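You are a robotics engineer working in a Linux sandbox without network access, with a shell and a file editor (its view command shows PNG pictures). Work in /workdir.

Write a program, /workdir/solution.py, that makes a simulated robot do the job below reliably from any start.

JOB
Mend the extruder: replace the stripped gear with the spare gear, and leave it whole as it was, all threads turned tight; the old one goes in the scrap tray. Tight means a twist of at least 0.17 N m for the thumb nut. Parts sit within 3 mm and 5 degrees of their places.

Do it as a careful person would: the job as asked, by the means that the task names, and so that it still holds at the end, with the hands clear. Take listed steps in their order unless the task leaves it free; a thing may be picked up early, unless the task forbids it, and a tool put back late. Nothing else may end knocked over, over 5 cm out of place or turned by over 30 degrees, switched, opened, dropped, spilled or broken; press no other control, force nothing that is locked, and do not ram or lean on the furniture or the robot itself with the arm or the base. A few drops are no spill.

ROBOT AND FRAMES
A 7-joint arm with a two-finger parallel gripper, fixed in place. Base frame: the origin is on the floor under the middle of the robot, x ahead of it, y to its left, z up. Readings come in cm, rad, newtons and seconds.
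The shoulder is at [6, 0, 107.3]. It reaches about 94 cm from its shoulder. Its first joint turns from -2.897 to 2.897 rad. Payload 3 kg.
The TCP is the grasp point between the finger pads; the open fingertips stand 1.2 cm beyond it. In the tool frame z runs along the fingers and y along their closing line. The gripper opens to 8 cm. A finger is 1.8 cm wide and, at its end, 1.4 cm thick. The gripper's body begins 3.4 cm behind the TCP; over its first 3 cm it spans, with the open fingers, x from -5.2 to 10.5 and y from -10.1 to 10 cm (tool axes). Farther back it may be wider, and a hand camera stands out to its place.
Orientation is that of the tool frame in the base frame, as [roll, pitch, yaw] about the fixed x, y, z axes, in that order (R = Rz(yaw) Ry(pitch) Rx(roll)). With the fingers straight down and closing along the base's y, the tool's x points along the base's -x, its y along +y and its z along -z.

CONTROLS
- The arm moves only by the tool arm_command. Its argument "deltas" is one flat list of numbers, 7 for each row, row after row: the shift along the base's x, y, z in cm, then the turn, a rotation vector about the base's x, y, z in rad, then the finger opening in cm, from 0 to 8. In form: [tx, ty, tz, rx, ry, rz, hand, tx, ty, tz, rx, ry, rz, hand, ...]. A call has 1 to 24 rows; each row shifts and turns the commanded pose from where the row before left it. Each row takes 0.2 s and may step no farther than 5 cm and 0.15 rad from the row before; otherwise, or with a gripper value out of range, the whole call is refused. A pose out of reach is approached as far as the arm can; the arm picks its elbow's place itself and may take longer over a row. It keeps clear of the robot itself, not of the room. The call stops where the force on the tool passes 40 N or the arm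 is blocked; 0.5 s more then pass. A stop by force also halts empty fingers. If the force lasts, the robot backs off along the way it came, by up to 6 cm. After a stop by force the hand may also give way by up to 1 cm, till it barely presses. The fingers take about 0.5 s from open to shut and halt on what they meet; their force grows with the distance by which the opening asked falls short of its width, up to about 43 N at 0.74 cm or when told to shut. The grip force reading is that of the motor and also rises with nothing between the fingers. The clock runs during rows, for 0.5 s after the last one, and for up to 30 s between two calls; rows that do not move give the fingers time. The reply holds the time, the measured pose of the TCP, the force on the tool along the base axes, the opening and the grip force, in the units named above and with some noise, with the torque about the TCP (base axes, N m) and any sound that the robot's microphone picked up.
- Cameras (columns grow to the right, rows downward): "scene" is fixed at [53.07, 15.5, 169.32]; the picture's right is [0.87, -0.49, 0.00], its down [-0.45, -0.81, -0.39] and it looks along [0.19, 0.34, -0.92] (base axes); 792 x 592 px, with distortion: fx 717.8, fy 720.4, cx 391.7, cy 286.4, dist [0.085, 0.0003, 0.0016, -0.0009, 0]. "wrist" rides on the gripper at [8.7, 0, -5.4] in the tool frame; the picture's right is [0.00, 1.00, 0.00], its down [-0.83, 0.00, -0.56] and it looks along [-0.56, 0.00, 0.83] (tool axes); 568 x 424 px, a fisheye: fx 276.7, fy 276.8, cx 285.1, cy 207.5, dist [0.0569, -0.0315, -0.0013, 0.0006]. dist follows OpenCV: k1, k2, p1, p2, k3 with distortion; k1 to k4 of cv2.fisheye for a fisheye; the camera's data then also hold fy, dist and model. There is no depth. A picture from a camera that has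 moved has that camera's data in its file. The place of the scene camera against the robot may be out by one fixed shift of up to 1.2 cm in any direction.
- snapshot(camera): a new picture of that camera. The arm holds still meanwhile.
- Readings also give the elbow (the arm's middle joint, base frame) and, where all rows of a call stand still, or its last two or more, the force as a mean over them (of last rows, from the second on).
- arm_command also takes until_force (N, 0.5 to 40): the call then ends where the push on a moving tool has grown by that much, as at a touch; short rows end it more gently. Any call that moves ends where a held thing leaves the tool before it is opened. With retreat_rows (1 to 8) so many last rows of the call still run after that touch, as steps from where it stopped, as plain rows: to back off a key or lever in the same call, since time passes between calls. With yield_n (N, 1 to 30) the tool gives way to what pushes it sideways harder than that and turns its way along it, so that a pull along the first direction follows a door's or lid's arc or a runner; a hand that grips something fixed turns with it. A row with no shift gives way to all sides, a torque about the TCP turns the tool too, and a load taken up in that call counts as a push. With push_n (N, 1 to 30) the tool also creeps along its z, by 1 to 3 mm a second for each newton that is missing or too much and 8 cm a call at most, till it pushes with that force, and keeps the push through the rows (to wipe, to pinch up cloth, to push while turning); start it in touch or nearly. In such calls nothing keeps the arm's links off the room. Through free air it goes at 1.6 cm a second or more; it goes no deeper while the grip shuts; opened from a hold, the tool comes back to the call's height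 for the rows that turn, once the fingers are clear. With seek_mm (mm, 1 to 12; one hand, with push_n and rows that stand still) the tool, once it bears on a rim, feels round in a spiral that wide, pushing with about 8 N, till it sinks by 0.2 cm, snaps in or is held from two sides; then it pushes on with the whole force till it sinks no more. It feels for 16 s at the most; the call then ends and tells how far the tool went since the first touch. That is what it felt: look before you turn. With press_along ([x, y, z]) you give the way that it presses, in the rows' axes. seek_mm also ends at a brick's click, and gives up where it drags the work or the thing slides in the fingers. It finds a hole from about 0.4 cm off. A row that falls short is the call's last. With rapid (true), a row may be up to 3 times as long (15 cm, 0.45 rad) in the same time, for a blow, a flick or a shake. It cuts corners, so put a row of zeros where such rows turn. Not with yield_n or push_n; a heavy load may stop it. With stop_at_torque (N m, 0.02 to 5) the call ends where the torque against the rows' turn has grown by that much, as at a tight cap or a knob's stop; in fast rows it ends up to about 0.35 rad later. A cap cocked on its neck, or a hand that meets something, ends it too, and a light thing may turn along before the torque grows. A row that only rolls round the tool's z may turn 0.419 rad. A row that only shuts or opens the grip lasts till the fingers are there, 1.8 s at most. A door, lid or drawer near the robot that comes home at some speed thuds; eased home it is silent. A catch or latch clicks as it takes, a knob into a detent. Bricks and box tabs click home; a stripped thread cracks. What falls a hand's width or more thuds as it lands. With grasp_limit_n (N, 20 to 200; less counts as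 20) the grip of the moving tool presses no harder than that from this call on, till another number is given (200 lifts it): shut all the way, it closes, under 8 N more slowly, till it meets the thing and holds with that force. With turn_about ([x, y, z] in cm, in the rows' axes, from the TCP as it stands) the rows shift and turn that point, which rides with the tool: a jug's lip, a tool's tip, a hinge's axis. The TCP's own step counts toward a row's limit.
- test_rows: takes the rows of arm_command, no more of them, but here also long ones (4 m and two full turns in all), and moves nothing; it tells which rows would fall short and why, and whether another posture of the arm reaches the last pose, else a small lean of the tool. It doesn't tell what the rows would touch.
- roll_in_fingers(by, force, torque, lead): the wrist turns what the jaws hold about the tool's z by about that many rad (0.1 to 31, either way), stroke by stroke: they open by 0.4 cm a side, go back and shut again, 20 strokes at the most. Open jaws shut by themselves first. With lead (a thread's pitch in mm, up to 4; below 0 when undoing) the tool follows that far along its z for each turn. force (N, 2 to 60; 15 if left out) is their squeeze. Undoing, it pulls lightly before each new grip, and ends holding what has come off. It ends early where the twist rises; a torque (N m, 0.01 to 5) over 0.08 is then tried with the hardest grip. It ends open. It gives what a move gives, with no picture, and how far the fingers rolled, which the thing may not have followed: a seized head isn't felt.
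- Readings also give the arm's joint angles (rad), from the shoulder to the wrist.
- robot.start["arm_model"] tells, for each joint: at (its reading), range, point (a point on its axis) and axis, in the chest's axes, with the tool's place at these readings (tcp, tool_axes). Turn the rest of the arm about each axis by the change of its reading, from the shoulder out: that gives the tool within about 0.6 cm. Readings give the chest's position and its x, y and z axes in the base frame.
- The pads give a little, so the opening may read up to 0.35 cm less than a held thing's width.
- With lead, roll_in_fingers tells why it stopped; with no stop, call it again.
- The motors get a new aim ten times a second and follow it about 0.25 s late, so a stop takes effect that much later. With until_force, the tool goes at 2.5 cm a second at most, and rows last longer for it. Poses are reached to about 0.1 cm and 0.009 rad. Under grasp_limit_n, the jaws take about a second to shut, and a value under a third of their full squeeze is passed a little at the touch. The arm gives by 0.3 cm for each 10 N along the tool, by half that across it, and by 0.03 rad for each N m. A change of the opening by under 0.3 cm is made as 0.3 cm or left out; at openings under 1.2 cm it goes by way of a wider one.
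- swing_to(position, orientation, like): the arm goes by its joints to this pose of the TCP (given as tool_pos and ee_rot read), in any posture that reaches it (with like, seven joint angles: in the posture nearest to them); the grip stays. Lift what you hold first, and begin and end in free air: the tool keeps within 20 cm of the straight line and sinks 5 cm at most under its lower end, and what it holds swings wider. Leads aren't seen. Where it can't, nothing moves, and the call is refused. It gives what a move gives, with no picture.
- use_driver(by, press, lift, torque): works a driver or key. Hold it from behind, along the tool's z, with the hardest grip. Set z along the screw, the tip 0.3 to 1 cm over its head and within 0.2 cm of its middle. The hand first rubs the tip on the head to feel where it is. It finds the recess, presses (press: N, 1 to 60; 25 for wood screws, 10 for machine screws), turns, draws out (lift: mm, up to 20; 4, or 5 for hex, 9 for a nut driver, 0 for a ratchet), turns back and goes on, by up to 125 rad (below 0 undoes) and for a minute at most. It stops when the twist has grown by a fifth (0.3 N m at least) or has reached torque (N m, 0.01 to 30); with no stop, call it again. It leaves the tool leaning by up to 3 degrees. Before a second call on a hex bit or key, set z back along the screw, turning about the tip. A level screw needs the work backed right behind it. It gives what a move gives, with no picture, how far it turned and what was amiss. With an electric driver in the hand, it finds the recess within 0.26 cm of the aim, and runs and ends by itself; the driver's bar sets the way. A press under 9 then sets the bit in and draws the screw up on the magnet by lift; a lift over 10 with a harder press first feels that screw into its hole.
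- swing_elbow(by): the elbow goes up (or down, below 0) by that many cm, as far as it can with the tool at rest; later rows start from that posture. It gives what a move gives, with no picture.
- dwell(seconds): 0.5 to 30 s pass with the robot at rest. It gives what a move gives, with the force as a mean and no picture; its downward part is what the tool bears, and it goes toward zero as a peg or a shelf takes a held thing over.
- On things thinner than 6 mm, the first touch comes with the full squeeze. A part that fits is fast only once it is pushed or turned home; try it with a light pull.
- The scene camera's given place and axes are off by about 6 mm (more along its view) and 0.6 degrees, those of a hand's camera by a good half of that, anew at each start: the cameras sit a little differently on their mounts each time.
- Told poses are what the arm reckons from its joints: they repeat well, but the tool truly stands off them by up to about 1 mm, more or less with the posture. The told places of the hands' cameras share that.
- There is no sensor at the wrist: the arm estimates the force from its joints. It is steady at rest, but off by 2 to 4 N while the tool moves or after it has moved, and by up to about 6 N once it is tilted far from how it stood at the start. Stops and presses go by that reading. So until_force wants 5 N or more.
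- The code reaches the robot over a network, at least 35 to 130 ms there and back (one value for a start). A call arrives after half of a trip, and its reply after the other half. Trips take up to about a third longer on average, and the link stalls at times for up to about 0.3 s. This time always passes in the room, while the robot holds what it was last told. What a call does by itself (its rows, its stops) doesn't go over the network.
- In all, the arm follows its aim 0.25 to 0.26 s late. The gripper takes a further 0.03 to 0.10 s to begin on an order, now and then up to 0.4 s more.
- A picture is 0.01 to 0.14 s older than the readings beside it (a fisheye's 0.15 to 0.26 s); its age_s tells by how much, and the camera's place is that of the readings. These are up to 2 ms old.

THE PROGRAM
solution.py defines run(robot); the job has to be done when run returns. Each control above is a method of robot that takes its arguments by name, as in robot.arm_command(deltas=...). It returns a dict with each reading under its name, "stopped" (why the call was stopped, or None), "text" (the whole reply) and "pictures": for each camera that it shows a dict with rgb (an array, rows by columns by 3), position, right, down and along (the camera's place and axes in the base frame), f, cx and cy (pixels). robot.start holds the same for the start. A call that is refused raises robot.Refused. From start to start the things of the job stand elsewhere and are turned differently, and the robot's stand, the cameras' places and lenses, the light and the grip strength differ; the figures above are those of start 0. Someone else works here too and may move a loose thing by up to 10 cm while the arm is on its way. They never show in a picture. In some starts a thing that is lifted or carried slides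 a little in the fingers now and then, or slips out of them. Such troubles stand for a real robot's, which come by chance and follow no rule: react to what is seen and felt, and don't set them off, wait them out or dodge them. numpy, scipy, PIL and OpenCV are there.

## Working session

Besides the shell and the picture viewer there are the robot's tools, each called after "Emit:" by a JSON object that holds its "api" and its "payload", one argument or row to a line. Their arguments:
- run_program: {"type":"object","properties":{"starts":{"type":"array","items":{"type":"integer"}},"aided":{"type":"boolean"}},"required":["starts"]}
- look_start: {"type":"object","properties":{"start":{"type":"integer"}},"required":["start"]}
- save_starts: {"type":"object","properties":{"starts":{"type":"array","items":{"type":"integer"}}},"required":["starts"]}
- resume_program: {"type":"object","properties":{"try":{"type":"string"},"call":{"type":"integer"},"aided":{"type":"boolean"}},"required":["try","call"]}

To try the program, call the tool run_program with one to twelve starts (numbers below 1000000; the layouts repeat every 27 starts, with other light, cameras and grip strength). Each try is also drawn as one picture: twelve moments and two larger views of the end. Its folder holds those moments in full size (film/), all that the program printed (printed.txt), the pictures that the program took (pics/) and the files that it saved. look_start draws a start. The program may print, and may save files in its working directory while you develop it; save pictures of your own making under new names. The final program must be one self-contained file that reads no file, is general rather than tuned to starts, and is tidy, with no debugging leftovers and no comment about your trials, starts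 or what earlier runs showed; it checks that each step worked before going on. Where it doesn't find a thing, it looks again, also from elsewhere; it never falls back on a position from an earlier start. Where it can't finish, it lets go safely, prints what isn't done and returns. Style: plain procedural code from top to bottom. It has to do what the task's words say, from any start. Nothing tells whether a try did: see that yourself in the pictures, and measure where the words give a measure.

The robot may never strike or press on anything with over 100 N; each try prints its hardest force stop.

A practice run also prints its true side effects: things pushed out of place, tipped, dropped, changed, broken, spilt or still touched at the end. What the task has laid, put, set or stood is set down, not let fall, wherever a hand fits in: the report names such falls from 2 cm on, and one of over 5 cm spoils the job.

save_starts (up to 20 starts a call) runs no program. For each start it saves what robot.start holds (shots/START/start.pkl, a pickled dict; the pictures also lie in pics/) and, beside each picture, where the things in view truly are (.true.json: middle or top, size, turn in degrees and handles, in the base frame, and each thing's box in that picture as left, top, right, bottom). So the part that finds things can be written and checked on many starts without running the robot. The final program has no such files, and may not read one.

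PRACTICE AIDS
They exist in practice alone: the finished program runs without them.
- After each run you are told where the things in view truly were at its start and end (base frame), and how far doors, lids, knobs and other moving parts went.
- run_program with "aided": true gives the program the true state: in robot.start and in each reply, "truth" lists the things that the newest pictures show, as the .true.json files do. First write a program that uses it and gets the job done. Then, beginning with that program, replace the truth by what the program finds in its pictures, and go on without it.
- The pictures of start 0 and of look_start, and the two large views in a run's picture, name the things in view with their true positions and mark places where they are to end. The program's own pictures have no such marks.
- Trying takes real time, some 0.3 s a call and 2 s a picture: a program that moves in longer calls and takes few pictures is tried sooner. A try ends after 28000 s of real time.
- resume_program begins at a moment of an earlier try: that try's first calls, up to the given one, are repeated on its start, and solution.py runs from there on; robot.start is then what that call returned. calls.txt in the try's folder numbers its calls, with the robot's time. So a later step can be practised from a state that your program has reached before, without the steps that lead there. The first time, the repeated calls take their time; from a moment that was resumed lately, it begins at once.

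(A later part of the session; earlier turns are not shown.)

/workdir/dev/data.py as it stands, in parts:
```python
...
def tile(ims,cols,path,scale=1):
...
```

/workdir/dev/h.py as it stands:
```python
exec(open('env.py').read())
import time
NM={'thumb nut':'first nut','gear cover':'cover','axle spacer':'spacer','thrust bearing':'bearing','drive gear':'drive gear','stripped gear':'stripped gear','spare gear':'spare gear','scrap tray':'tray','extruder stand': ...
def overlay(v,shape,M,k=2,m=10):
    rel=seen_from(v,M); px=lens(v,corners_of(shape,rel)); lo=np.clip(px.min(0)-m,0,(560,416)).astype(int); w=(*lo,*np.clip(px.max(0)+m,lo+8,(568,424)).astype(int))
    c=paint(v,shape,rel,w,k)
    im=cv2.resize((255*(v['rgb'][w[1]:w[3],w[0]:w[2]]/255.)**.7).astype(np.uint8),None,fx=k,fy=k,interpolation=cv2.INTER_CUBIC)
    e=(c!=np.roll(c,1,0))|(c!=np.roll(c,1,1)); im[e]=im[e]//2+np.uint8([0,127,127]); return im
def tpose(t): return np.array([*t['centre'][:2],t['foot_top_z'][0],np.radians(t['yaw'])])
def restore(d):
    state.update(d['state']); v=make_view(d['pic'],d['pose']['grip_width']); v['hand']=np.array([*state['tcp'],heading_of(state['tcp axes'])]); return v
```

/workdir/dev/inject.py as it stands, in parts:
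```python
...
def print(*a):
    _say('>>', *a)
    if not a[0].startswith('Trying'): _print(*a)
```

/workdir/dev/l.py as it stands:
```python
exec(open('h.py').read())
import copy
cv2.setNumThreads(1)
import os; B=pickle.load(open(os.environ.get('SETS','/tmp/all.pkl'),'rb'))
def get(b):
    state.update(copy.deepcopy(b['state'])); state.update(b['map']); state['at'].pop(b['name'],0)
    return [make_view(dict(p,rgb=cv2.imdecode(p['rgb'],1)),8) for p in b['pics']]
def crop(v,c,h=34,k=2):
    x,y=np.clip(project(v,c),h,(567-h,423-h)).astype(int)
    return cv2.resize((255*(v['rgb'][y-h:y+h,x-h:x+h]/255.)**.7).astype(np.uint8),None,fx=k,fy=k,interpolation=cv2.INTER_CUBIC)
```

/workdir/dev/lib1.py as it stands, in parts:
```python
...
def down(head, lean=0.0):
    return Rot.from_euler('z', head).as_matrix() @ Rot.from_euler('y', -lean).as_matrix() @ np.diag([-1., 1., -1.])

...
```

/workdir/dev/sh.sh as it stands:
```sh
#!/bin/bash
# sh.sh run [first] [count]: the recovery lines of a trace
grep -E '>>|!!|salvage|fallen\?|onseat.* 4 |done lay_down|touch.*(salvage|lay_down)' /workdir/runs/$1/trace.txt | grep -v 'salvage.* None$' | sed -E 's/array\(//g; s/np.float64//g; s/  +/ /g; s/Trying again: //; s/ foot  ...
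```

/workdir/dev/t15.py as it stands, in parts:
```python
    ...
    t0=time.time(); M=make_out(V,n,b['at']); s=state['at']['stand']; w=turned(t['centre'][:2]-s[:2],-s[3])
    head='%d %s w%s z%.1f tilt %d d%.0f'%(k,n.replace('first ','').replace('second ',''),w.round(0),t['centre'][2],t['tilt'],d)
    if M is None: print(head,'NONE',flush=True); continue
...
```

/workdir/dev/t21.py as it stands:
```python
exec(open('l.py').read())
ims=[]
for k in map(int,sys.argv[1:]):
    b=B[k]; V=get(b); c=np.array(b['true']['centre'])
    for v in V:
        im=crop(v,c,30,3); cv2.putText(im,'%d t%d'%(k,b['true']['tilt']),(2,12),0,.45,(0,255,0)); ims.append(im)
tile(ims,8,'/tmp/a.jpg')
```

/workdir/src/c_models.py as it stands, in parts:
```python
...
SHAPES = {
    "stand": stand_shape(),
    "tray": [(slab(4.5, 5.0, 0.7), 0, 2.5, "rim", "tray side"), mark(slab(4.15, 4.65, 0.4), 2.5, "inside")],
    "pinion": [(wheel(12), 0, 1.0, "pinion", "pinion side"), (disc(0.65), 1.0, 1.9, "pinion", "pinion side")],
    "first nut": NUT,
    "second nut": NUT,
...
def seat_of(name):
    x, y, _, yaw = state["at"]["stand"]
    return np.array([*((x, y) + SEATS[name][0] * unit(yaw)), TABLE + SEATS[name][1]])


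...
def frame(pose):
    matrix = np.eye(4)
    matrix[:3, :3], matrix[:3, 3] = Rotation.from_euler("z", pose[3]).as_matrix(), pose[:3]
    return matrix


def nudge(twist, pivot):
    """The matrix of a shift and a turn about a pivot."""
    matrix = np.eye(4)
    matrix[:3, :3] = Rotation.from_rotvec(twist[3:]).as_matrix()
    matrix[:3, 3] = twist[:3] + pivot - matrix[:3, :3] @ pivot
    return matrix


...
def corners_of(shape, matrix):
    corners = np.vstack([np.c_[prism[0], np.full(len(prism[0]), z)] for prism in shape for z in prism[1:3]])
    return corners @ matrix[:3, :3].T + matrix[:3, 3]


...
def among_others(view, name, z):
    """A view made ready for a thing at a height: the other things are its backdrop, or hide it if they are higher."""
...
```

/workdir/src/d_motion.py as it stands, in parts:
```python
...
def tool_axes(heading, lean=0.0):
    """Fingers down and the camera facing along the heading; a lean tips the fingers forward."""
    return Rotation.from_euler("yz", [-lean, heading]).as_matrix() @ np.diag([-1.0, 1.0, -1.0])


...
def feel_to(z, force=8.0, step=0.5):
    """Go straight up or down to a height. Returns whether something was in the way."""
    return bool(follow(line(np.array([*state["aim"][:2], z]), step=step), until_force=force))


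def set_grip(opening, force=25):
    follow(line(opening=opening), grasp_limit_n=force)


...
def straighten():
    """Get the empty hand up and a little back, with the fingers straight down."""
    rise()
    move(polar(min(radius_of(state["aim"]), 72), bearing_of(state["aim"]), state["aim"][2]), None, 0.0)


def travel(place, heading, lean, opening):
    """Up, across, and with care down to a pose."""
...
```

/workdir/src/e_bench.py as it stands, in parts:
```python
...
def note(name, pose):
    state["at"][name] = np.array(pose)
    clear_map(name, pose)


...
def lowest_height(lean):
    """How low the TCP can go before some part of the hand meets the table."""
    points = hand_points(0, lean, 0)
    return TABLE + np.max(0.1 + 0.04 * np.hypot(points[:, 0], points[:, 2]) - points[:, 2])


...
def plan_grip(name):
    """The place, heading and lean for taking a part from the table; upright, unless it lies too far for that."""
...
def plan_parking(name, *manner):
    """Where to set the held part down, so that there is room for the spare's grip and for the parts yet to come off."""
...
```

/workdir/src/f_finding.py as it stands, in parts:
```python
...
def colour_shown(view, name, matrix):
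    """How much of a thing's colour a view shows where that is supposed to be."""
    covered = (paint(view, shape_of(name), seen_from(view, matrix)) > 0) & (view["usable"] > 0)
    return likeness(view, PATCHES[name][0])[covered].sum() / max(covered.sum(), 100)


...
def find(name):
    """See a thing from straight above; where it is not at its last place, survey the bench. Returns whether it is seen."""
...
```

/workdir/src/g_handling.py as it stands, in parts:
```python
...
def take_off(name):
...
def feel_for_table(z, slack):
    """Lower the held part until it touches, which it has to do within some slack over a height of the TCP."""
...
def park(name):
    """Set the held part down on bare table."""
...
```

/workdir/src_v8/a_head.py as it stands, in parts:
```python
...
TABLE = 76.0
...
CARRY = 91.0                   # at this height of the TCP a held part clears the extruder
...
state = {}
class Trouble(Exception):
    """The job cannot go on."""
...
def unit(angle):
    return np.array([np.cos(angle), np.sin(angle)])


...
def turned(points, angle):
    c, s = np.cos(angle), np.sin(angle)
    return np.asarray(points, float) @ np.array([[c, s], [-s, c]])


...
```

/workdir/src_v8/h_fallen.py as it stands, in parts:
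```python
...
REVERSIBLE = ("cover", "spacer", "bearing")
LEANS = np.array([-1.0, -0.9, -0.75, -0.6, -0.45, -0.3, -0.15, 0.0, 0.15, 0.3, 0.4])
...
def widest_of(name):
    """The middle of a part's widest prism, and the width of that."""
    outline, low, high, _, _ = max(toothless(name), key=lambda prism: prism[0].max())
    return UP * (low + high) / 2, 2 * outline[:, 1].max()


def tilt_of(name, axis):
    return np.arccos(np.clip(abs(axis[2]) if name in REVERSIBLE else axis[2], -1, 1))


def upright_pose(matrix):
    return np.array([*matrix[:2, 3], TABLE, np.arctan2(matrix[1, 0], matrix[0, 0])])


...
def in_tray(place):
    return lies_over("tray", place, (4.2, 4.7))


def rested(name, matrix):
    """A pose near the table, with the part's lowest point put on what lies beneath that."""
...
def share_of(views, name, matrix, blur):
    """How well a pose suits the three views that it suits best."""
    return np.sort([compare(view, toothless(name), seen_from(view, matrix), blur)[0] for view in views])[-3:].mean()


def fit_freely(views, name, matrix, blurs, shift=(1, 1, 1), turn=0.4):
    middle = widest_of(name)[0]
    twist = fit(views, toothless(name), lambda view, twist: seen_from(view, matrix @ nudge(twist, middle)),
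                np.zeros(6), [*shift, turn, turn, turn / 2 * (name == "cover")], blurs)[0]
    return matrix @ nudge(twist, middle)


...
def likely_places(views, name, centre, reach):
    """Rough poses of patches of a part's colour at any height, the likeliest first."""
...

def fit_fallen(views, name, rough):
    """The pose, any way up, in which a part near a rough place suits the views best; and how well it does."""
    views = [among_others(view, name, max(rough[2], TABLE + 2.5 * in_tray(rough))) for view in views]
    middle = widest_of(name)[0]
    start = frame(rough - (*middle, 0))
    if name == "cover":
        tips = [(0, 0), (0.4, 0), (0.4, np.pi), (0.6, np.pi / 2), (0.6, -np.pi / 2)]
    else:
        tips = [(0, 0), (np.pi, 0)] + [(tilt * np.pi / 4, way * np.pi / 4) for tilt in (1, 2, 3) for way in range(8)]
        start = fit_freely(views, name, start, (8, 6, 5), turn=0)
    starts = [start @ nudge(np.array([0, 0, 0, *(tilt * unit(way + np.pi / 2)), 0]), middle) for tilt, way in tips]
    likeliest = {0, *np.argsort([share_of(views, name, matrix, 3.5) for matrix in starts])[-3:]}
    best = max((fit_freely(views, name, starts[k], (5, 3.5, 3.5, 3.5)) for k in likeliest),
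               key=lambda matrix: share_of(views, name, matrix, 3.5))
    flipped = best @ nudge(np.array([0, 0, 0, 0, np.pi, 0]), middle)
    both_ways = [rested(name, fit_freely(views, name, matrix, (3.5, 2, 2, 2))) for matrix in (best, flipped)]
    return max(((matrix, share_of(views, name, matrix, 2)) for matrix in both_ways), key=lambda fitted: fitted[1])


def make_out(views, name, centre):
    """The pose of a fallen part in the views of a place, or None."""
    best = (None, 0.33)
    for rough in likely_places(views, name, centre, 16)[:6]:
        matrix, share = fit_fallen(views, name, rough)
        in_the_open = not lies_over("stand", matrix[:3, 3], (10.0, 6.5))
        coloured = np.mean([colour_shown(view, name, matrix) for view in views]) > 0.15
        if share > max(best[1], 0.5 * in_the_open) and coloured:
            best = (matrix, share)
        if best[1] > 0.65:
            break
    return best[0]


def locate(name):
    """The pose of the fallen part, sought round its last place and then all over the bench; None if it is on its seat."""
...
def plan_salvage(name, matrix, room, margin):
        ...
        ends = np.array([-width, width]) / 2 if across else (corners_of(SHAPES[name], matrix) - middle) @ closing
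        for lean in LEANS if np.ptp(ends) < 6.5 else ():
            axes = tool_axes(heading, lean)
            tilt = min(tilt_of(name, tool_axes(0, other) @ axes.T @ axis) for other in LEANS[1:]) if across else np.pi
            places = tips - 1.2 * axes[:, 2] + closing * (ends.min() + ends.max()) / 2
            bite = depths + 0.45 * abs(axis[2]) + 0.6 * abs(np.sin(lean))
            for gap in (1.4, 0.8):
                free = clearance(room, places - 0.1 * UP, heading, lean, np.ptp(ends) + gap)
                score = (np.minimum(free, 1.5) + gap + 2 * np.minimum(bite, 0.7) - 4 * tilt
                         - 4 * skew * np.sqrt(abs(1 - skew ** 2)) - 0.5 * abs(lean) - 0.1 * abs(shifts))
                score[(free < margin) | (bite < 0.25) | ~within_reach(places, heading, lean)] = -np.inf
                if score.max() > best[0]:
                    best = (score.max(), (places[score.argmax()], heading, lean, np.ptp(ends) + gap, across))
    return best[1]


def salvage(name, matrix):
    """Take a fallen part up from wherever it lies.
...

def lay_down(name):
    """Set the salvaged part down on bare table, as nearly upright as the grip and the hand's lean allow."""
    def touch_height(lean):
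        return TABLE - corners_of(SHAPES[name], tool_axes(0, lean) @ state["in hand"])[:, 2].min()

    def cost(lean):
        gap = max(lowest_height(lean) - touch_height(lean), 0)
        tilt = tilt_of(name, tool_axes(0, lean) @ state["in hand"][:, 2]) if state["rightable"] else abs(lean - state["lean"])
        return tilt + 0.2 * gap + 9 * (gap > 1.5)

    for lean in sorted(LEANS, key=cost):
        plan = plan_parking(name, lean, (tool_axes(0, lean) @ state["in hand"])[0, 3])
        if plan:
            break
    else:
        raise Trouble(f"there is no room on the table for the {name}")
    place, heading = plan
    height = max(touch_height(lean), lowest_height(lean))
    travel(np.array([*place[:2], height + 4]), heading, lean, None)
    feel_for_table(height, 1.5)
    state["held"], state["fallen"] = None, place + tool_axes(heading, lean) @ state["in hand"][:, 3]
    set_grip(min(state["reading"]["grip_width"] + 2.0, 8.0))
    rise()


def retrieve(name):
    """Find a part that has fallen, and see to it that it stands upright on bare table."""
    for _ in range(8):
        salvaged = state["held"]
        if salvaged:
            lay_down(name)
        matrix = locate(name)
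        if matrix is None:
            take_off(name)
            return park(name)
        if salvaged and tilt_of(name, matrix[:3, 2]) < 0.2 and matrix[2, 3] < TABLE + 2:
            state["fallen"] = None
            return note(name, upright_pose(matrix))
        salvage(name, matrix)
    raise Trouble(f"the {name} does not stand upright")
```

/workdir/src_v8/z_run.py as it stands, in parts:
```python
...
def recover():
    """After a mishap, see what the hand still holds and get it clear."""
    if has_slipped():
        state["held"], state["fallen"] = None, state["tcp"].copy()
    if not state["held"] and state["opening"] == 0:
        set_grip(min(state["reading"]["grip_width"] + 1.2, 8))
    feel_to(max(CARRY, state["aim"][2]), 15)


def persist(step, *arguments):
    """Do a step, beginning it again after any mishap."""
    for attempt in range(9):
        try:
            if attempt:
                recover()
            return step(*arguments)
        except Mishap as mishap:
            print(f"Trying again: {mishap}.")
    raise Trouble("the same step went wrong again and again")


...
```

```bash
cd /workdir && python3 - <<'EOF'
def sub(f,a,b,n=1):
    s=open('src/'+f).read(); assert s.count(a)==n,(f,a,s.count(a)); open('src/'+f,'w').write(s.replace(a,b))
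sub('h_fallen.py','''    return max(((matrix, share_of(views, name, matrix, 2)) for matrix in both_ways), key=lambda fitted: fitted[1])
''','''    best = max((fit_freely(views, name, matrix, (2, 1.2), (1, 1, 0), 0) for matrix in both_ways),
               key=lambda matrix: share_of(views, name, matrix, 1.2))
    return best, share_of(views, name, best, 2)
''')
sub('h_fallen.py','2 * np.minimum(bite, 0.7) - 4 * tilt','2 * np.minimum(bite, 0.7) - 4 * max(tilt, 0.2)')
s=open('src/h_fallen.py').read()
a=s[s.index('def lay_down(name):'):]
sub('h_fallen.py',a,'''def lay_down(name):
    """Set the salvaged part down on bare table, so nearly upright that it rights itself, if the grip allows that."""
    def touch_height(lean):
        return TABLE - corners_of(SHAPES[name], tool_axes(0, lean) @ state["in hand"])[:, 2].min()

    def tilt(lean):
        return tilt_of(name, tool_axes(0, lean) @ state["in hand"][:, 2]) if state["rightable"] else 1 + abs(lean - state["lean"])

    def cost(lean):
        gap = max(lowest_height(lean) - touch_height(lean), 0)
        return max(tilt(lean), 0.45) + 0.05 * tilt(lean) + 0.2 * gap + 9 * (gap > 1.5)

    for lean in sorted(LEANS, key=cost):
        plan = plan_parking(name, lean, (tool_axes(0, lean) @ state["in hand"])[0, 3], 12 * (tilt(lean) > 0.2))
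        if plan:
            break
    else:
        raise Trouble(f"there is no room on the table for the {name}")
    place, heading = plan
    height = max(touch_height(lean), lowest_height(lean))
    travel(np.array([*place[:2], height + 4]), heading, lean, None)
    feel_for_table(height, 1.5)
    state["held"], state["fallen"] = None, place + tool_axes(heading, lean) @ state["in hand"][:, 3]
    set_grip(min(state["reading"]["grip_width"] + 2.0, 8.0))
    straighten()


def stands_ready(name, matrix):
    """Whether a fallen part stands upright on the table where it can be taken as usual; if so, its place is noted."""
    if tilt_of(name, matrix[:3, 2]) > 0.2 or corners_of(SHAPES[name], matrix)[:, 2].min() > TABLE + 0.1:
        return False
    note(name, upright_pose(matrix))
    plan = plan_grip(name)
    if plan and (not plan[2] or name == "cover") and find(name):
        return True
    del state["at"][name]
    return False


def retrieve(name):
    """Find a part that has fallen, and see to it that it stands upright on bare table."""
    for _ in range(10):
        if state["held"]:
            lay_down(name)
        matrix = locate(name)
        if matrix is None:
            take_off(name)
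            return park(name)
        if stands_ready(name, matrix):
            return state.update(fallen=None)
        salvage(name, matrix)
    raise Trouble(f"the {name} does not stand upright")

''')
sub('z_run.py','''    feel_to(max(CARRY, state["aim"][2]), 15)
''','''    feel_to(max(CARRY, state["aim"][2]), 15)
    if not state["held"]:
        straighten()
''')
sub('z_run.py','range(9)','range(12)')
EOF
cd dev && export OMP_NUM_THREADS=1 OPENBLAS_NUM_THREADS=1 && cat > t24.py <<'EOF'
exec(open('l.py').read())
sel=[int(x) for x in sys.argv[2:]]; n_ok=0; T0=time.time(); last=None
for k,b in [(k,b) for k,b in enumerate(B) if not sel or k in sel][int(sys.argv[1])::2]:
    t=b['true']
    if not t or t['centre'][2]>89 or t['tilt'] is None: continue
    n=b['name']; d=np.linalg.norm(t['centre'][:2]-b['at'][:2])
    if not sel and (87<k<94 or 113<k<125 or 128<k<135 or 139<k<153): continue
    V=get(b); state['fitted'].pop(n,0); state['held']=None; state['heading']=0.; state['lean']=0.
    if np.linalg.norm(t['centre'][:2]-seat_of(n)[:2])<.5: continue
    M=make_out(V,n,b['at']); s=state['at']['stand']; w=turned(t['centre'][:2]-s[:2],-s[3])
    head='%d %s w%s z%.1f tilt %d d%.0f'%(k,n.replace('first ','').replace('second ',''),w.round(0),t['centre'][2],t['tilt'],d)
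    if M is None: print(head,'NONE',flush=True); continue
    c=(M@(*widest_of(n)[0],1))[:3]; ti=np.degrees(np.arccos(M[2,2])); e=np.linalg.norm((c-t['centre'])[:2]); te=abs(ti-t['tilt'])
    if n in REVERSIBLE: te=min(te,abs(180-ti-t['tilt']))
    if e>.55 or te>11 or sel: print(head,'| %.0f'%ti,'e%.1f'%e,flush=True)
    else: n_ok+=1
print(999,'ok',n_ok,'%.0fs'%(time.time()-T0))
EOF
(timeout 560 python3 t24.py 0 > /tmp/o0 2>&1 & timeout 560 python3 t24.py 1 > /tmp/o1 2>&1; wait); sort -n /tmp/o0 /tmp/o1
```

```text
28 bearing w[  0. -16.] z76.4 tilt 180 d0 | 33 e0.1
48 spacer w[18.  2.] z76.6 tilt 90 d18 | 9 e0.0
55 spacer w[ 33. -12.] z76.6 tilt 90 d19 | 29 e0.2
87 nut w[1. 1.] z78.1 tilt 90 d9 | 49 e21.1
164 nut w[  1. -16.] z77.2 tilt 90 d0 | 43 e21.1
206 stripped gear w[4. 1.] z84.6 tilt 90 d1 | 92 e0.6
207 spare gear w[ 4. -1.] z83.9 tilt 98 d1 | 91 e0.9
260 bearing w[44. -5.] z77.1 tilt 90 d40 NONE
261 bearing w[44. -5.] z77.1 tilt 90 d0 NONE
262 drive gear w[  9. -10.] z77.2 tilt 0 d8 | 178 e0.1
277 nut w[-19.  -2.] z77.0 tilt 180 d9 | 93 e0.2
278 nut w[-19.  -2.] z77.0 tilt 180 d0 NONE
285 stripped gear w[-4. -8.] z1.0 tilt 0 d10 NONE
299 nut w[ 22. -11.] z76.7 tilt 0 d17 NONE
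300 nut w[ 22. -11.] z76.7 tilt 0 d0 | 89 e0.3
999 ok 93 304s
999 ok 94 321s
```

```bash
cd /workdir/dev && export OMP_NUM_THREADS=1 OPENBLAS_NUM_THREADS=1 && python3 t21.py 28 164 262 277 278 300 261 101
```

```text
(no output)
```

View /tmp/a.jpg

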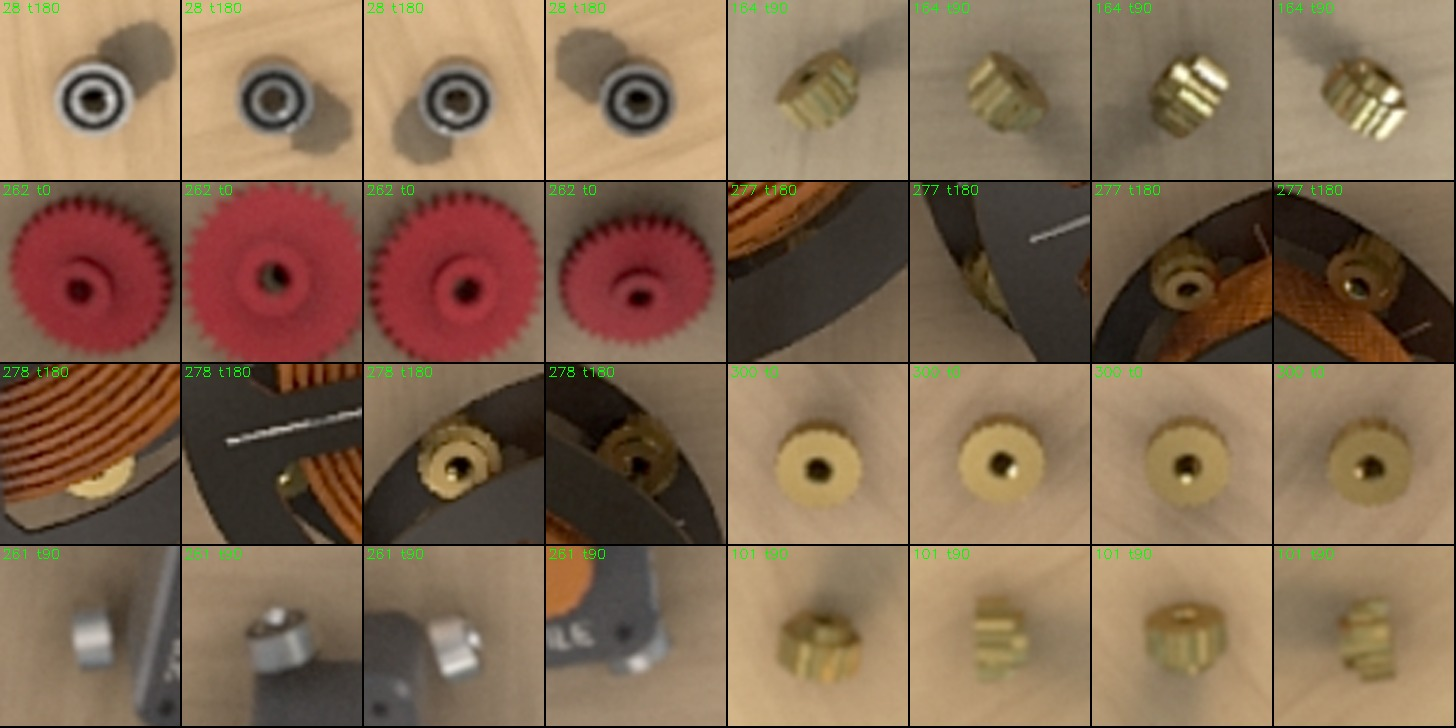

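```bash
cd /workdir/dev && export OMP_NUM_THREADS=1 OPENBLAS_NUM_THREADS=1 && cat > t25.py <<'EOF'
exec(open('l.py').read())
_ff=fit_freely; _fa=fit_fallen
def desc(V,n,M): return '%s t%.0f s%.2f/%.2f/%.2f'%((M@(*widest_of(n)[0],1))[:3].round(1),np.degrees(np.arccos(M[2,2])),share_of(V,n,M,3.5),share_of(V,n,M,2),share_of(V,n,M,1.2))
def fit_freely(V,n,M,*a,**k):
    R=_ff(V,n,M,*a,**k); print('    ',a[0],'t%.0f'%np.degrees(np.arccos(M[2,2])),'->',desc(V,n,R)); return R
def fit_fallen(V,n,r):
    print('  rough',r.round(1)); return _fa(V,n,r)
for k in map(int,sys.argv[1:]):
    b=B[k]; t=b['true']; n=b['name']; V=get(b); state['fitted'].pop(n,0); state['held']=None
    print(k,n,t['centre'],t['tilt'],list(state['at'])); 
    P=likely_places(V,n,b['at'],16); print([p[:3].round(1) for p in P[:6]])
    P=sorted(P,key=lambda p:np.linalg.norm(p[:3]-t['centre'])); 
    if P: M,s=fit_fallen(V,n,P[0]); print('colour',[round(float(colour_shown(v,n,M)),2) for v in V])
EOF
python3 t25.py 300 262 28 164
```

```text
300 second nut [54.1, 52.5, 76.7] 0 ['stand', 'spare gear', 'tray', 'first nut']
[array([55.3, 66.9, 85. ]), array([54.1, 52.1, 76.8]), array([52.9, 67.7, 80.5]), array([53.7, 63.7, 83.5]), array([49.3, 66.9, 85. ]), array([54.9, 60.1, 86.5])]
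  rough [54.1 52.1 76.8  0. ]
     (8, 6, 5) t0 -> [54.2 52.2 76.9] t0 s0.66/0.57/0.51
     (5, 3.5, 3.5, 3.5) t0 -> [54.2 52.3 76.6] t2 s0.76/0.83/0.81
     (5, 3.5, 3.5, 3.5) t135 -> [54.2 52.3 76.9] t141 s0.73/0.75/0.62
     (5, 3.5, 3.5, 3.5) t90 -> [54.2 52.2 76.8] t89 s0.79/0.77/0.66
     (5, 3.5, 3.5, 3.5) t45 -> [54.2 52.3 76.9] t42 s0.73/0.71/0.56
     (3.5, 2, 2, 2) t89 -> [54.1 52.2 76.9] t89 s0.77/0.82/0.74
     (3.5, 2, 2, 2) t91 -> [54.2 52.  76.8] t89 s0.67/0.60/0.48
     (2, 1.2) t89 -> [54.1 52.3 77. ] t89 s0.77/0.82/0.73
     (2, 1.2) t89 -> [54.3 52.  77.1] t89 s0.51/0.50/0.44
colour [0.84, 0.87, 0.85, 0.86]
262 drive gear [51.5, 40.2, 77.2] 0 ['stand', 'spare gear', 'tray', 'first nut', 'second nut', 'cover', 'spacer', 'bearing']
[array([51.4, 40.2, 76.8]), array([42.2, 42.6, 77.8])]
  rough [51.4 40.2 76.8  0. ]
     (8, 6, 5) t0 -> [51.5 40.3 77.3] t0 s0.96/0.91/0.76
     (5, 3.5, 3.5, 3.5) t0 -> [51.5 40.3 77.3] t1 s0.96/0.91/0.76
     (5, 3.5, 3.5, 3.5) t135 -> [51.5 40.3 77.4] t153 s0.87/0.68/0.42
     (5, 3.5, 3.5, 3.5) t180 -> [51.5 40.3 77.3] t179 s0.97/0.92/0.80
     (3.5, 2, 2, 2) t179 -> [51.5 40.3 77.3] t178 s0.97/0.92/0.80
     (3.5, 2, 2, 2) t1 -> [51.5 40.3 77.3] t1 s0.97/0.91/0.77
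     (2, 1.2) t178 -> [51.5 40.3 77. ] t178 s0.96/0.88/0.75
     (2, 1.2) t1 -> [51.5 40.3 77.5] t1 s0.96/0.90/0.72
colour [0.85, 0.88, 0.88, 0.81]
28 bearing [55.1, 32.5, 76.4] 180 ['stand', 'tray', 'first nut', 'second nut', 'cover', 'spacer']
[array([55.1, 32.4, 76.8]), array([70.3, 34.8, 86.5]), array([70.3, 37.6, 85. ]), array([70.3, 41.6, 83.5]), array([70.3, 44.8, 80.5]), array([68.7, 30.8, 77.8])]
  rough [55.1 32.4 76.8  0. ]
     (8, 6, 5) t0 -> [55.1 32.7 76.6] t0 s0.82/0.75/0.57
     (5, 3.5, 3.5, 3.5) t0 -> [55.1 32.6 76.5] t5 s0.84/0.84/0.79
     (5, 3.5, 3.5, 3.5) t180 -> [55.1 32.6 76.5] t176 s0.83/0.78/0.61
     (5, 3.5, 3.5, 3.5) t45 -> [55.1 32.6 76.8] t38 s0.84/0.73/0.49
     (3.5, 2, 2, 2) t38 -> [55.1 32.6 76.9] t33 s0.84/0.76/0.53
     (3.5, 2, 2, 2) t142 -> [55.1 32.6 76.9] t145 s0.83/0.73/0.47
     (2, 1.2) t33 -> [55.2 32.6 77. ] t33 s0.82/0.76/0.55
     (2, 1.2) t145 -> [55.1 32.6 77. ] t145 s0.82/0.73/0.47
colour [0.81, 0.75, 0.78, 0.77]
164 second nut [43.9, 41.7, 77.2] 90 ['stand', 'spare gear', 'tray', 'first nut']
[array([43.9, 41.7, 77.8]), array([58.7, 55.7, 85. ]), array([58.7, 51.7, 86.5]), array([53.5, 56.9, 86.5]), array([57.5, 42.9, 85. ]), array([28.3, 52.1, 86.5])]
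  rough [43.9 41.7 77.8  0. ]
     (8, 6, 5) t0 -> [43.8 41.8 77.5] t0 s0.71/0.39/0.11
     (5, 3.5, 3.5, 3.5) t0 -> [43.8 41.7 76.8] t13 s0.80/0.62/0.42
     (5, 3.5, 3.5, 3.5) t45 -> [43.8 41.8 77.3] t51 s0.80/0.51/0.21
     (5, 3.5, 3.5, 3.5) t135 -> [43.8 41.8 77.2] t138 s0.80/0.50/0.18
     (5, 3.5, 3.5, 3.5) t45 -> [43.8 41.7 77.3] t48 s0.80/0.52/0.21
     (3.5, 2, 2, 2) t48 -> [43.7 41.7 77.3] t49 s0.80/0.51/0.21
     (3.5, 2, 2, 2) t132 -> [43.8 41.7 77.1] t134 s0.79/0.51/0.20
     (2, 1.2) t49 -> [43.7 41.7 77.2] t49 s0.78/0.49/0.21
     (2, 1.2) t134 -> [43.8 41.8 77.2] t134 s0.78/0.51/0.21
colour [0.72, 0.67, 0.5, 0.61]
```

```bash
cd /workdir && python3 - <<'EOF'
s=open('src/h_fallen.py').read()
a=s[s.index('def fit_fallen('):s.index('def make_out(')]
open('src/h_fallen.py','w').write(s.replace(a,'''def fit_fallen(views, name, rough):
    """The pose, any way up, in which a part near a rough place suits the views best; and how well it does.

    From above, a round part looks much the same either way up; in doubt, it stands as it was carried.
    """
    def likeliest(matrices, blur):
        return max(matrices, key=lambda matrix: share_of(views, name, matrix, blur) - 0.025 * tilt_of(name, matrix[:3, 2]))

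    def tipped(matrix, tilt, way):
        return matrix @ nudge(np.array([0, 0, 0, *(tilt * unit(way + np.pi / 2)), 0]), middle)

    views = [among_others(view, name, max(rough[2], TABLE + 2.5 * in_tray(rough))) for view in views]
    middle = widest_of(name)[0]
    start = frame(rough - (*middle, 0))
    if name == "cover":
        tips = {0: [0], 0.4: [0, np.pi], 0.6: [np.pi / 2, -np.pi / 2]}
    else:
        ways = np.arange(0, 2 * np.pi, np.pi / 6)
        tips = {0: [0], np.pi / 4: ways, np.pi / 2: ways, 3 * np.pi / 4: ways, np.pi: [0]}
        start = fit_freely(views, name, start, (8, 6, 5), turn=0)
    starts = [likeliest([tipped(start, tilt, way) for way in ways], 2.5) for tilt, ways in tips.items()]
    best = likeliest([fit_freely(views, name, matrix, (5, 3.5, 3.5, 2)) for matrix in starts], 1.6)
    both_ways = [rested(name, fit_freely(views, name, matrix, (3.5, 2, 2, 2))) for matrix in (best, tipped(best, np.pi, 0))]
    best = likeliest([fit_freely(views, name, matrix, (2, 1.2), (1, 1, 0), 0) for matrix in both_ways], 1.2)
    return best, share_of(views, name, best, 2)


'''))
EOF
cd dev && export OMP_NUM_THREADS=1 OPENBLAS_NUM_THREADS=1 && (timeout 570 python3 t24.py 0 > /tmp/o0 2>&1 & timeout 570 python3 t24.py 1 > /tmp/o1 2>&1; wait); sort -n /tmp/o0 /tmp/o1
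```

```text
55 spacer w[ 33. -12.] z76.6 tilt 90 d19 | 29 e0.2
87 nut w[1. 1.] z78.1 tilt 90 d9 | 40 e21.2
101 nut w[ 26. -10.] z77.2 tilt 90 d1 | 51 e0.4
206 stripped gear w[4. 1.] z84.6 tilt 90 d1 | 91 e0.6
207 spare gear w[ 4. -1.] z83.9 tilt 98 d1 | 91 e0.9
234 nut w[20. -0.] z77.2 tilt 90 d12 | 40 e0.5
258 spacer w[ -5. -10.] z76.6 tilt 90 d9 | 9 e0.2
259 spacer w[ -5. -10.] z76.6 tilt 90 d0 | 8 e0.2
260 bearing w[44. -5.] z77.1 tilt 90 d40 NONE
261 bearing w[44. -5.] z77.1 tilt 90 d0 NONE
277 nut w[-19.  -2.] z77.0 tilt 180 d9 | 37 e0.1
278 nut w[-19.  -2.] z77.0 tilt 180 d0 NONE
285 stripped gear w[-4. -8.] z1.0 tilt 0 d10 NONE
295 nut w[-15.  -3.] z77.2 tilt 90 d7 | 48 e0.4
299 nut w[ 22. -11.] z76.7 tilt 0 d17 NONE
999 ok 91 357s
999 ok 96 327s
```

```bash
cd /workdir/dev && export OMP_NUM_THREADS=1 OPENBLAS_NUM_THREADS=1 && python3 t25.py 101 234 259 295 164 | grep -v '^\['
```

```text
101 second nut [77.4, 22.8, 77.2] 90 ['stand', 'spare gear', 'tray', 'first nut']
  rough [77.3 22.8 76.8  0. ]
     (8, 6, 5) t0 -> [77.4 22.7 76.8] t0 s0.85/0.65/0.40
     (5, 3.5, 3.5, 2) t0 -> [77.4 22.7 76.8] t5 s0.86/0.67/0.48
     (5, 3.5, 3.5, 2) t45 -> [77.4 22.4 77.2] t46 s0.85/0.71/0.50
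     (5, 3.5, 3.5, 2) t90 -> [77.4 22.8 77.1] t89 s0.88/0.74/0.46
     (5, 3.5, 3.5, 2) t135 -> [77.4 22.6 76.9] t128 s0.79/0.57/0.35
     (5, 3.5, 3.5, 2) t180 -> [77.4 22.6 76.7] t177 s0.85/0.62/0.33
     (3.5, 2, 2, 2) t46 -> [77.4 22.4 77.1] t51 s0.84/0.75/0.57
     (3.5, 2, 2, 2) t134 -> [77.4 22.3 77.2] t125 s0.84/0.68/0.44
     (2, 1.2) t51 -> [77.4 22.4 77.2] t51 s0.85/0.73/0.56
     (2, 1.2) t125 -> [77.4 22.4 77.2] t125 s0.83/0.68/0.47
colour [0.73, 0.53, 0.71, 0.55]
234 second nut [65.0, 12.1, 77.2] 90 ['stand', 'tray', 'first nut', 'cover', 'spacer', 'bearing', 'drive gear', 'stripped gear', 'spare gear']
  rough [65.  12.4 77.8  0. ]
     (8, 6, 5) t0 -> [64.8 12.2 77.3] t0 s0.84/0.61/0.35
     (5, 3.5, 3.5, 2) t0 -> [64.7 12.2 76.9] t8 s0.88/0.69/0.49
     (5, 3.5, 3.5, 2) t45 -> [64.5 12.2 77.1] t39 s0.90/0.83/0.67
     (5, 3.5, 3.5, 2) t90 -> [64.7 12.2 77.1] t95 s0.93/0.85/0.70
     (5, 3.5, 3.5, 2) t135 -> [64.7 12.1 77.2] t136 s0.83/0.65/0.44
     (5, 3.5, 3.5, 2) t180 -> [64.6 12.1 76.9] t170 s0.87/0.71/0.49
     (3.5, 2, 2, 2) t39 -> [64.5 12.2 77.2] t40 s0.90/0.85/0.71
     (3.5, 2, 2, 2) t141 -> [64.4 12.2 77.1] t137 s0.89/0.79/0.56
     (2, 1.2) t40 -> [64.5 12.2 77.2] t40 s0.90/0.85/0.72
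     (2, 1.2) t137 -> [64.4 12.2 77.2] t137 s0.89/0.79/0.59
colour [0.67, 0.63, 0.7, 0.61]
259 spacer [48.2, 53.1, 76.6] 90 ['stand', 'spare gear', 'tray', 'first nut', 'second nut', 'cover']
  rough [48.2 53.1 76.8  0. ]
     (8, 6, 5) t0 -> [48.1 53.2 76.6] t0 s0.94/0.84/0.57
     (5, 3.5, 3.5, 2) t0 -> [48.1 53.2 76.3] t4 s0.96/0.89/0.68
     (5, 3.5, 3.5, 2) t45 -> [48.1 53.2 76.9] t50 s0.93/0.80/0.49
     (5, 3.5, 3.5, 2) t90 -> [48.1 53.2 76.7] t89 s0.96/0.90/0.72
     (5, 3.5, 3.5, 2) t135 -> [48.1 53.2 76.8] t105 s0.95/0.87/0.64
     (5, 3.5, 3.5, 2) t180 -> [48.1 53.2 76.4] t176 s0.96/0.89/0.67
     (3.5, 2, 2, 2) t4 -> [48.  53.3 76.3] t8 s0.96/0.89/0.69
     (3.5, 2, 2, 2) t176 -> [48.1 53.2 76.3] t174 s0.96/0.89/0.68
     (2, 1.2) t8 -> [48.1 53.3 76.8] t8 s0.93/0.82/0.56
     (2, 1.2) t174 -> [48.1 53.2 76.8] t174 s0.93/0.82/0.53
colour [0.64, 0.66, 0.8, 0.74]
295 first nut [42.8, 61.7, 77.2] 90 ['stand', 'tray', 'second nut', 'cover', 'spacer', 'bearing', 'drive gear', 'stripped gear', 'spare gear']
  rough [42.6 61.7 76.8  0. ]
     (8, 6, 5) t0 -> [42.7 61.8 76.9] t0 s0.91/0.75/0.44
     (5, 3.5, 3.5, 2) t0 -> [42.6 61.8 76.8] t6 s0.91/0.76/0.49
     (5, 3.5, 3.5, 2) t45 -> [42.5 62.  77. ] t48 s0.94/0.83/0.62
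     (5, 3.5, 3.5, 2) t90 -> [42.7 61.7 77.2] t93 s0.95/0.85/0.61
     (5, 3.5, 3.5, 2) t135 -> [42.7 61.8 77.1] t130 s0.91/0.75/0.45
     (5, 3.5, 3.5, 2) t180 -> [42.6 61.9 76.8] t174 s0.91/0.72/0.43
     (3.5, 2, 2, 2) t48 -> [42.5 62.  77. ] t48 s0.94/0.83/0.62
     (3.5, 2, 2, 2) t132 -> [42.4 62.  77. ] t129 s0.93/0.78/0.54
     (2, 1.2) t48 -> [42.5 62.  77.2] t48 s0.94/0.81/0.58
     (2, 1.2) t129 -> [42.5 62.  77.1] t129 s0.90/0.78/0.54
colour [0.62, 0.73, 0.84, 0.69]
164 second nut [43.9, 41.7, 77.2] 90 ['stand', 'spare gear', 'tray', 'first nut']
  rough [43.9 41.7 77.8  0. ]
     (8, 6, 5) t0 -> [43.8 41.8 77.5] t0 s0.71/0.39/0.11
     (5, 3.5, 3.5, 2) t0 -> [43.8 41.7 76.8] t14 s0.80/0.63/0.43
     (5, 3.5, 3.5, 2) t45 -> [43.8 41.7 77.4] t46 s0.81/0.52/0.21
     (5, 3.5, 3.5, 2) t90 -> [43.8 41.7 77.1] t96 s0.83/0.73/0.60
     (5, 3.5, 3.5, 2) t135 -> [43.8 41.8 77.1] t138 s0.81/0.50/0.18
     (5, 3.5, 3.5, 2) t180 -> [43.8 41.7 76.7] t172 s0.78/0.55/0.27
     (3.5, 2, 2, 2) t96 -> [43.8 41.7 77.1] t96 s0.83/0.73/0.60
     (3.5, 2, 2, 2) t84 -> [44.  41.7 77.1] t85 s0.82/0.64/0.40
     (2, 1.2) t96 -> [43.8 41.7 77.1] t96 s0.83/0.73/0.60
     (2, 1.2) t85 -> [44.  41.7 77.2] t85 s0.82/0.64/0.40
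colour [0.87, 0.87, 0.58, 0.58]
```

```bash
cd /workdir && python3 - <<'EOF'
def sub(f,a,b,n=1):
    s=open('src/'+f).read(); assert s.count(a)==n,(f,a,s.count(a)); open('src/'+f,'w').write(s.replace(a,b))
sub('h_fallen.py','''    From above, a round part looks much the same either way up; in doubt, it stands as it was carried.
    """
    def likeliest(matrices, blur):
        return max(matrices, key=lambda matrix: share_of(views, name, matrix, blur) - 0.025 * tilt_of(name, matrix[:3, 2]))
''','''    In doubt, it rests neither aslant nor upside down.
    """
    def likeliest(matrices, blur):
        tilts = np.array([tilt_of(name, matrix[:3, 2]) for matrix in matrices])
        oddness = 0.1 * np.sin(2 * tilts) ** 2 + 0.06 * (tilts > 2.6)
        return matrices[np.argmax([share_of(views, name, matrix, blur) for matrix in matrices] - oddness)]
''')
sub('h_fallen.py','likeliest([fit_freely(views, name, matrix, (5, 3.5, 3.5, 2)) for matrix in starts], 1.6)','likeliest([rested(name, fit_freely(views, name, matrix, (5, 3.5, 3.5, 2))) for matrix in starts], 1.6)')
EOF
cd dev && export OMP_NUM_THREADS=1 OPENBLAS_NUM_THREADS=1 && (timeout 570 python3 t24.py 0 > /tmp/o0 2>&1 & timeout 570 python3 t24.py 1 > /tmp/o1 2>&1; wait); sort -n /tmp/o0 /tmp/o1
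```

```text
87 nut w[1. 1.] z78.1 tilt 90 d9 NONE
206 stripped gear w[4. 1.] z84.6 tilt 90 d1 | 91 e0.6
207 spare gear w[ 4. -1.] z83.9 tilt 98 d1 | 91 e0.9
260 bearing w[44. -5.] z77.1 tilt 90 d40 NONE
261 bearing w[44. -5.] z77.1 tilt 90 d0 NONE
275 stripped gear w[-14.  -9.] z77.4 tilt 138 d18 NONE
277 nut w[-19.  -2.] z77.0 tilt 180 d9 | 94 e0.2
278 nut w[-19.  -2.] z77.0 tilt 180 d0 NONE
285 stripped gear w[-4. -8.] z1.0 tilt 0 d10 NONE
286 spare gear w[-3. -6.] z77.5 tilt 162 d3 | 17 e0.1
299 nut w[ 22. -11.] z76.7 tilt 0 d17 NONE
999 ok 94 309s
999 ok 97 278s
```

```bash
cd /workdir/dev && export OMP_NUM_THREADS=1 OPENBLAS_NUM_THREADS=1 && python3 t25.py 286 275 299 20 2>&1 | grep -v '^\[' | head -50; python3 t21.py 286 275 299 19
```

```text
286 spare gear [54.4, 34.9, 77.5] 162 ['stand', 'tray', 'first nut', 'second nut', 'cover', 'spacer', 'bearing', 'drive gear', 'stripped gear']
  rough [54.4 34.9 77.8  0. ]
     (8, 6, 5) t0 -> [54.5 34.9 77.8] t0 s0.90/0.73/0.44
     (5, 3.5, 3.5, 2) t0 -> [54.5 34.9 77.8] t12 s0.94/0.80/0.48
     (5, 3.5, 3.5, 2) t45 -> [54.5 35.  78.1] t32 s0.94/0.80/0.52
     (5, 3.5, 3.5, 2) t90 -> [54.4 35.  78.1] t90 s0.66/0.43/0.22
     (5, 3.5, 3.5, 2) t135 -> [54.5 35.  78. ] t149 s0.96/0.90/0.71
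     (5, 3.5, 3.5, 2) t180 -> [54.5 34.9 77.9] t166 s0.95/0.88/0.65
     (3.5, 2, 2, 2) t12 -> [54.5 34.9 77.9] t17 s0.94/0.83/0.54
     (3.5, 2, 2, 2) t168 -> [54.5 35.  78. ] t160 s0.96/0.90/0.70
     (2, 1.2) t17 -> [54.5 34.9 77.9] t17 s0.94/0.82/0.54
     (2, 1.2) t160 -> [54.5 34.9 77.8] t160 s0.95/0.85/0.59
colour [0.7, 0.67, 0.78, 0.46]
275 stripped gear [48.3, 50.3, 77.4] 138 ['stand', 'spare gear', 'tray', 'first nut', 'second nut', 'cover', 'spacer', 'bearing', 'drive gear']
  rough [49.6 49.4 80.5  0. ]
     (8, 6, 5) t0 -> [49.1 49.6 79.9] t0 s0.22/0.11/0.05
     (5, 3.5, 3.5, 2) t0 -> [48.9 49.7 79.4] t4 s0.28/0.11/0.07
     (5, 3.5, 3.5, 2) t45 -> [48.7 49.8 79. ] t44 s0.56/0.42/0.26
     (5, 3.5, 3.5, 2) t90 -> [48.8 50.  79.3] t90 s0.39/0.33/0.15
     (5, 3.5, 3.5, 2) t135 -> [48.9 50.  79.2] t130 s0.57/0.41/0.26
     (5, 3.5, 3.5, 2) t180 -> [49.  49.6 79.5] t173 s0.24/0.11/0.06
     (3.5, 2, 2, 2) t90 -> [48.7 50.3 78.3] t88 s0.39/0.32/0.16
     (3.5, 2, 2, 2) t90 -> [48.6 50.5 78.1] t92 s0.24/0.11/0.07
     (2, 1.2) t88 -> [48.7 50.3 78.3] t88 s0.40/0.32/0.17
     (2, 1.2) t92 -> [48.6 50.6 78.2] t92 s0.25/0.11/0.07
colour [0.75, 0.62, 0.43, 0.0]
299 second nut [54.1, 52.5, 76.7] 0 ['stand', 'spare gear', 'tray', 'first nut']
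  rough [53.8 52.3 76.8  0. ]
     (8, 6, 5) t0 -> [53.7 52.4 76.7] t0 s0.54/0.37/0.27
     (5, 3.5, 3.5, 2) t0 -> [53.9 52.5 76.2] t6 s0.72/0.73/0.70
     (5, 3.5, 3.5, 2) t45 -> [53.9 52.5 76.4] t51 s0.75/0.72/0.55
     (5, 3.5, 3.5, 2) t90 -> [54.  52.2 76.1] t88 s0.71/0.61/0.55
     (5, 3.5, 3.5, 2) t135 -> [53.7 52.3 76.7] t130 s0.77/0.57/0.43
     (5, 3.5, 3.5, 2) t180 -> [54.  52.4 76.2] t179 s0.68/0.73/0.70
     (3.5, 2, 2, 2) t6 -> [53.8 52.5 77.2] t3 s0.47/0.59/0.63
     (3.5, 2, 2, 2) t174 -> [53.9 52.5 77.1] t179 s0.49/0.58/0.65
     (2, 1.2) t3 -> [53.9 52.5 76.9] t3 s0.46/0.57/0.59
     (2, 1.2) t179 -> [53.9 52.5 76.5] t179 s0.72/0.58/0.54
colour [0.69, 0.83, 0.78, 0.79]
Traceback (most recent call last):
  File "/workdir/dev/t25.py", line 10, in <module>
    print(k,n,t['centre'],t['tilt'],list(state['at']));
              ~^^^^^^^^^^
TypeError: 'NoneType' object is not subscriptable
```

View /tmp/a.jpg

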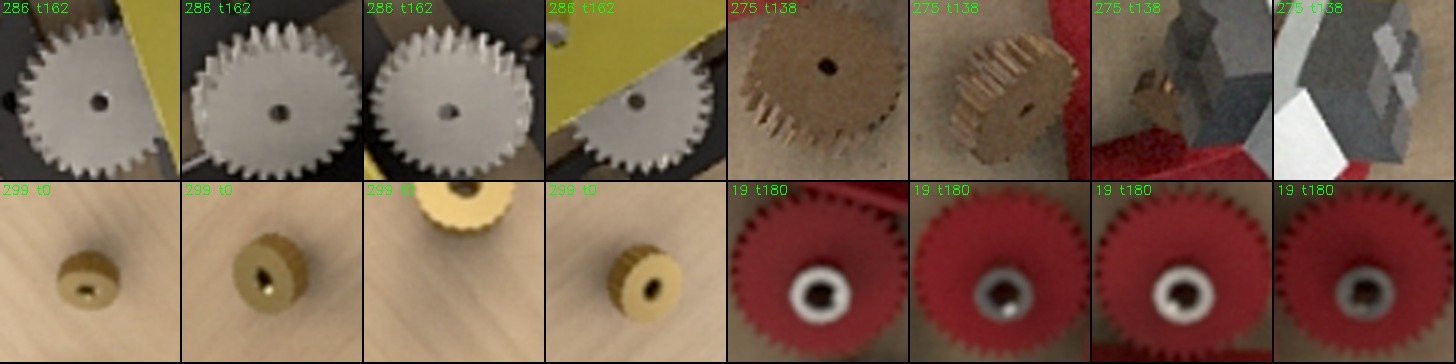

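```bash
cd /workdir && python3 - <<'EOF'
def sub(f,a,b,n=1):
    s=open('src/'+f).read(); assert s.count(a)==n,(f,a,s.count(a)); open('src/'+f,'w').write(s.replace(a,b))
sub('h_fallen.py','oddness = 0.1 * np.sin(2 * tilts) ** 2 + 0.06 * (tilts > 2.6)','oddness = 0.1 * np.sin(2 * tilts) ** 2 * ("gear" not in name) + 0.06 * (tilts > 2.9)')
sub('h_fallen.py','In doubt, it rests neither aslant nor upside down.','In doubt, it is not upside down, and only a gear rests aslant.')
EOF
cd dev && export OMP_NUM_THREADS=1 OPENBLAS_NUM_THREADS=1 && cat > t26.py <<'EOF'
exec(open('l.py').read())
print([k for k,b in enumerate(B) if 'gear' in b['name'] and b['true'] and b['true']['tilt'] and b['true']['tilt']>20])
b=B[20]; V=get(b); n=b['name']; state['held']=None; print(b['at'],state['at'],[ (t['name'],t['centre']) for t in b['all']])
for r in likely_places(V,n,b['at'],16)[:4]:
    M,s=fit_fallen(V,n,r); print(r,(M@(*widest_of(n)[0],1))[:3],np.degrees(np.arccos(M[2,2])),s)
tile([v['rgb'] for v in V],2,'/tmp/a.jpg')
EOF
python3 t26.py; cd ..; dev/sh.sh 026_start139 12 30
```

```text
[18, 19, 205, 206, 207, 230, 231, 242, 243, 264, 265, 266, 273, 274, 275, 276, 286, 294]
[54.86 40.71 78.53] {'stand': array([57.22, 58.22, 76.  ,  5.58]), 'spare gear': array([63.75, 43.85, 76.  ,  1.3 ]), 'tray': array([39.6 , 66.49, 76.  ,  2.36]), 'first nut': array([38.19, 56.47, 76.  ,  0.  ]), 'second nut': array([65.02, 37.06, 76.  ,  0.  ]), 'cover': array([73.31, 39.32, 76.  ,  4.44]), 'spacer': array([68.73, 37.77, 76.  ,  6.02]), 'bearing': array([46.14, 52.62, 76.  ,  3.93])} []
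[56.46 35.91 76.8   0.  ] [56.42 35.82 77.  ] 179.71176373782552 0.9166263
176 416s onseat second nut 4 None share -0.04 TRUE [66.0, 49.2, 76.7] tilt 0
176 416s fallen? second nut [65.9 49.3 76.8 0. ] -> [66. 49.2 76.9] tilt 2 share 0.96 TRUE [66.0, 49.2, 76.7] tilt 0
176 416s salvage second nut 0.4 ([66.2, 48.8, 78. ]), [1.96, 0.4 , 3.76, 1. ]))
196 466s touch retrieve/lay_down/feel_for_table goal 77.42 [64.88 36.57 77.99] [-1.5, 0.4, 0.3]
198 469s done lay_down second nut [64.86 36.48 90.97] 
207 486s fallen? second nut [65. 37. 76.8 0. ] -> [65. 37. 76.9] tilt 3 share 0.93 TRUE [65.0, 37.0, 76.7] tilt 0
241 549s >> the spacer sticks on its way up.
292 647s >> INJECT drive gear [ 3.5 -8.2] z 91.0
292 647s >> slip.
303 665s onseat drive gear 4 None share -0.26 TRUE [44.9, 61.5, 77.2] tilt 180
303 665s fallen? drive gear [45. 61.3 76.8 0. ] -> [44.9 61.4 77. ] tilt 177 share 0.91 TRUE [44.9, 61.5, 77.2] tilt 180
313 689s fallen? drive gear [44.8 61.5 76.8 0. ] -> [44.9 61.5 77. ] tilt 179 share 0.91 TRUE [44.9, 61.5, 77.2] tilt 180
313 689s salvage drive gear 0.4 ([44.6, 61.8, 78.5]), [5.5 , 0.3 , 6.18, 1. ]))
328 727s !! retrieve/lay_down/travel/move None {'out of reach, approached as far as the arm can': 'row 17 (row 17: the arm is stretched; short by 0.2 cm and 0.07 rad)'}
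328 731s >> the arm was stopped: out of reach, approached as far as the arm can.
331 733s !! retrieve/lay_down/travel/move None {'out of reach, approached as far as the arm can': 'row 1 (row 1: the arm is stretched; short by 0.2 cm and 0.122 rad)'}
331 734s >> the arm was stopped: out of reach, approached as far as the arm can.
334 737s !! retrieve/lay_down/travel/move None {'out of reach, approached as far as the arm can': 'row 1 (row 1: the arm is stretched; short by 0.2 cm and 0.052 rad)'}
334 738s >> the arm was stopped: out of reach, approached as far as the arm can.
336 739s !! retrieve/lay_down/travel/move None {'out of reach, approached as far as the arm can': 'row 1 (row 1: the arm is stretched; short by 0.3 cm and 0.0 rad)'}
336 740s >> the arm was stopped: out of reach, approached as far as the arm can.
339 744s !! retrieve/lay_down/travel/move None {'out of reach, approached as far as the arm can': 'row 1 (row 1: the arm is stretched; short by 0.2 cm and 0.14 rad)'}
339 744s >> the arm was stopped: out of reach, approached as far as the arm can.
342 747s !! retrieve/lay_down/travel/move None {'out of reach, approached as far as the arm can': 'row 1 (row 1: the arm is stretched; short by 0.2 cm and 0.14 rad)'}
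342 748s >> the arm was stopped: out of reach, approached as far as the arm can.
345 750s !! retrieve/lay_down/travel/move None {'out of reach, approached as far as the arm can': 'row 1 (row 1: the arm is stretched; short by 0.2 cm and 0.07 rad)'}
345 751s >> the arm was stopped: out of reach, approached as far as the arm can.
354 768s touch retrieve/lay_down/feel_for_table goal 78.69 [54.91 40.57 79.35] [2.1, -0.9, -0.4]
356 771s done lay_down drive gear [54.88 40.47 90.96] 
365 789s fallen? drive gear [56.5 35.9 76.8 0. ] -> [56.4 35.8 77. ] tilt 180 share 0.92 TRUE [55.2, 39.6, 78.6] tilt 106
```

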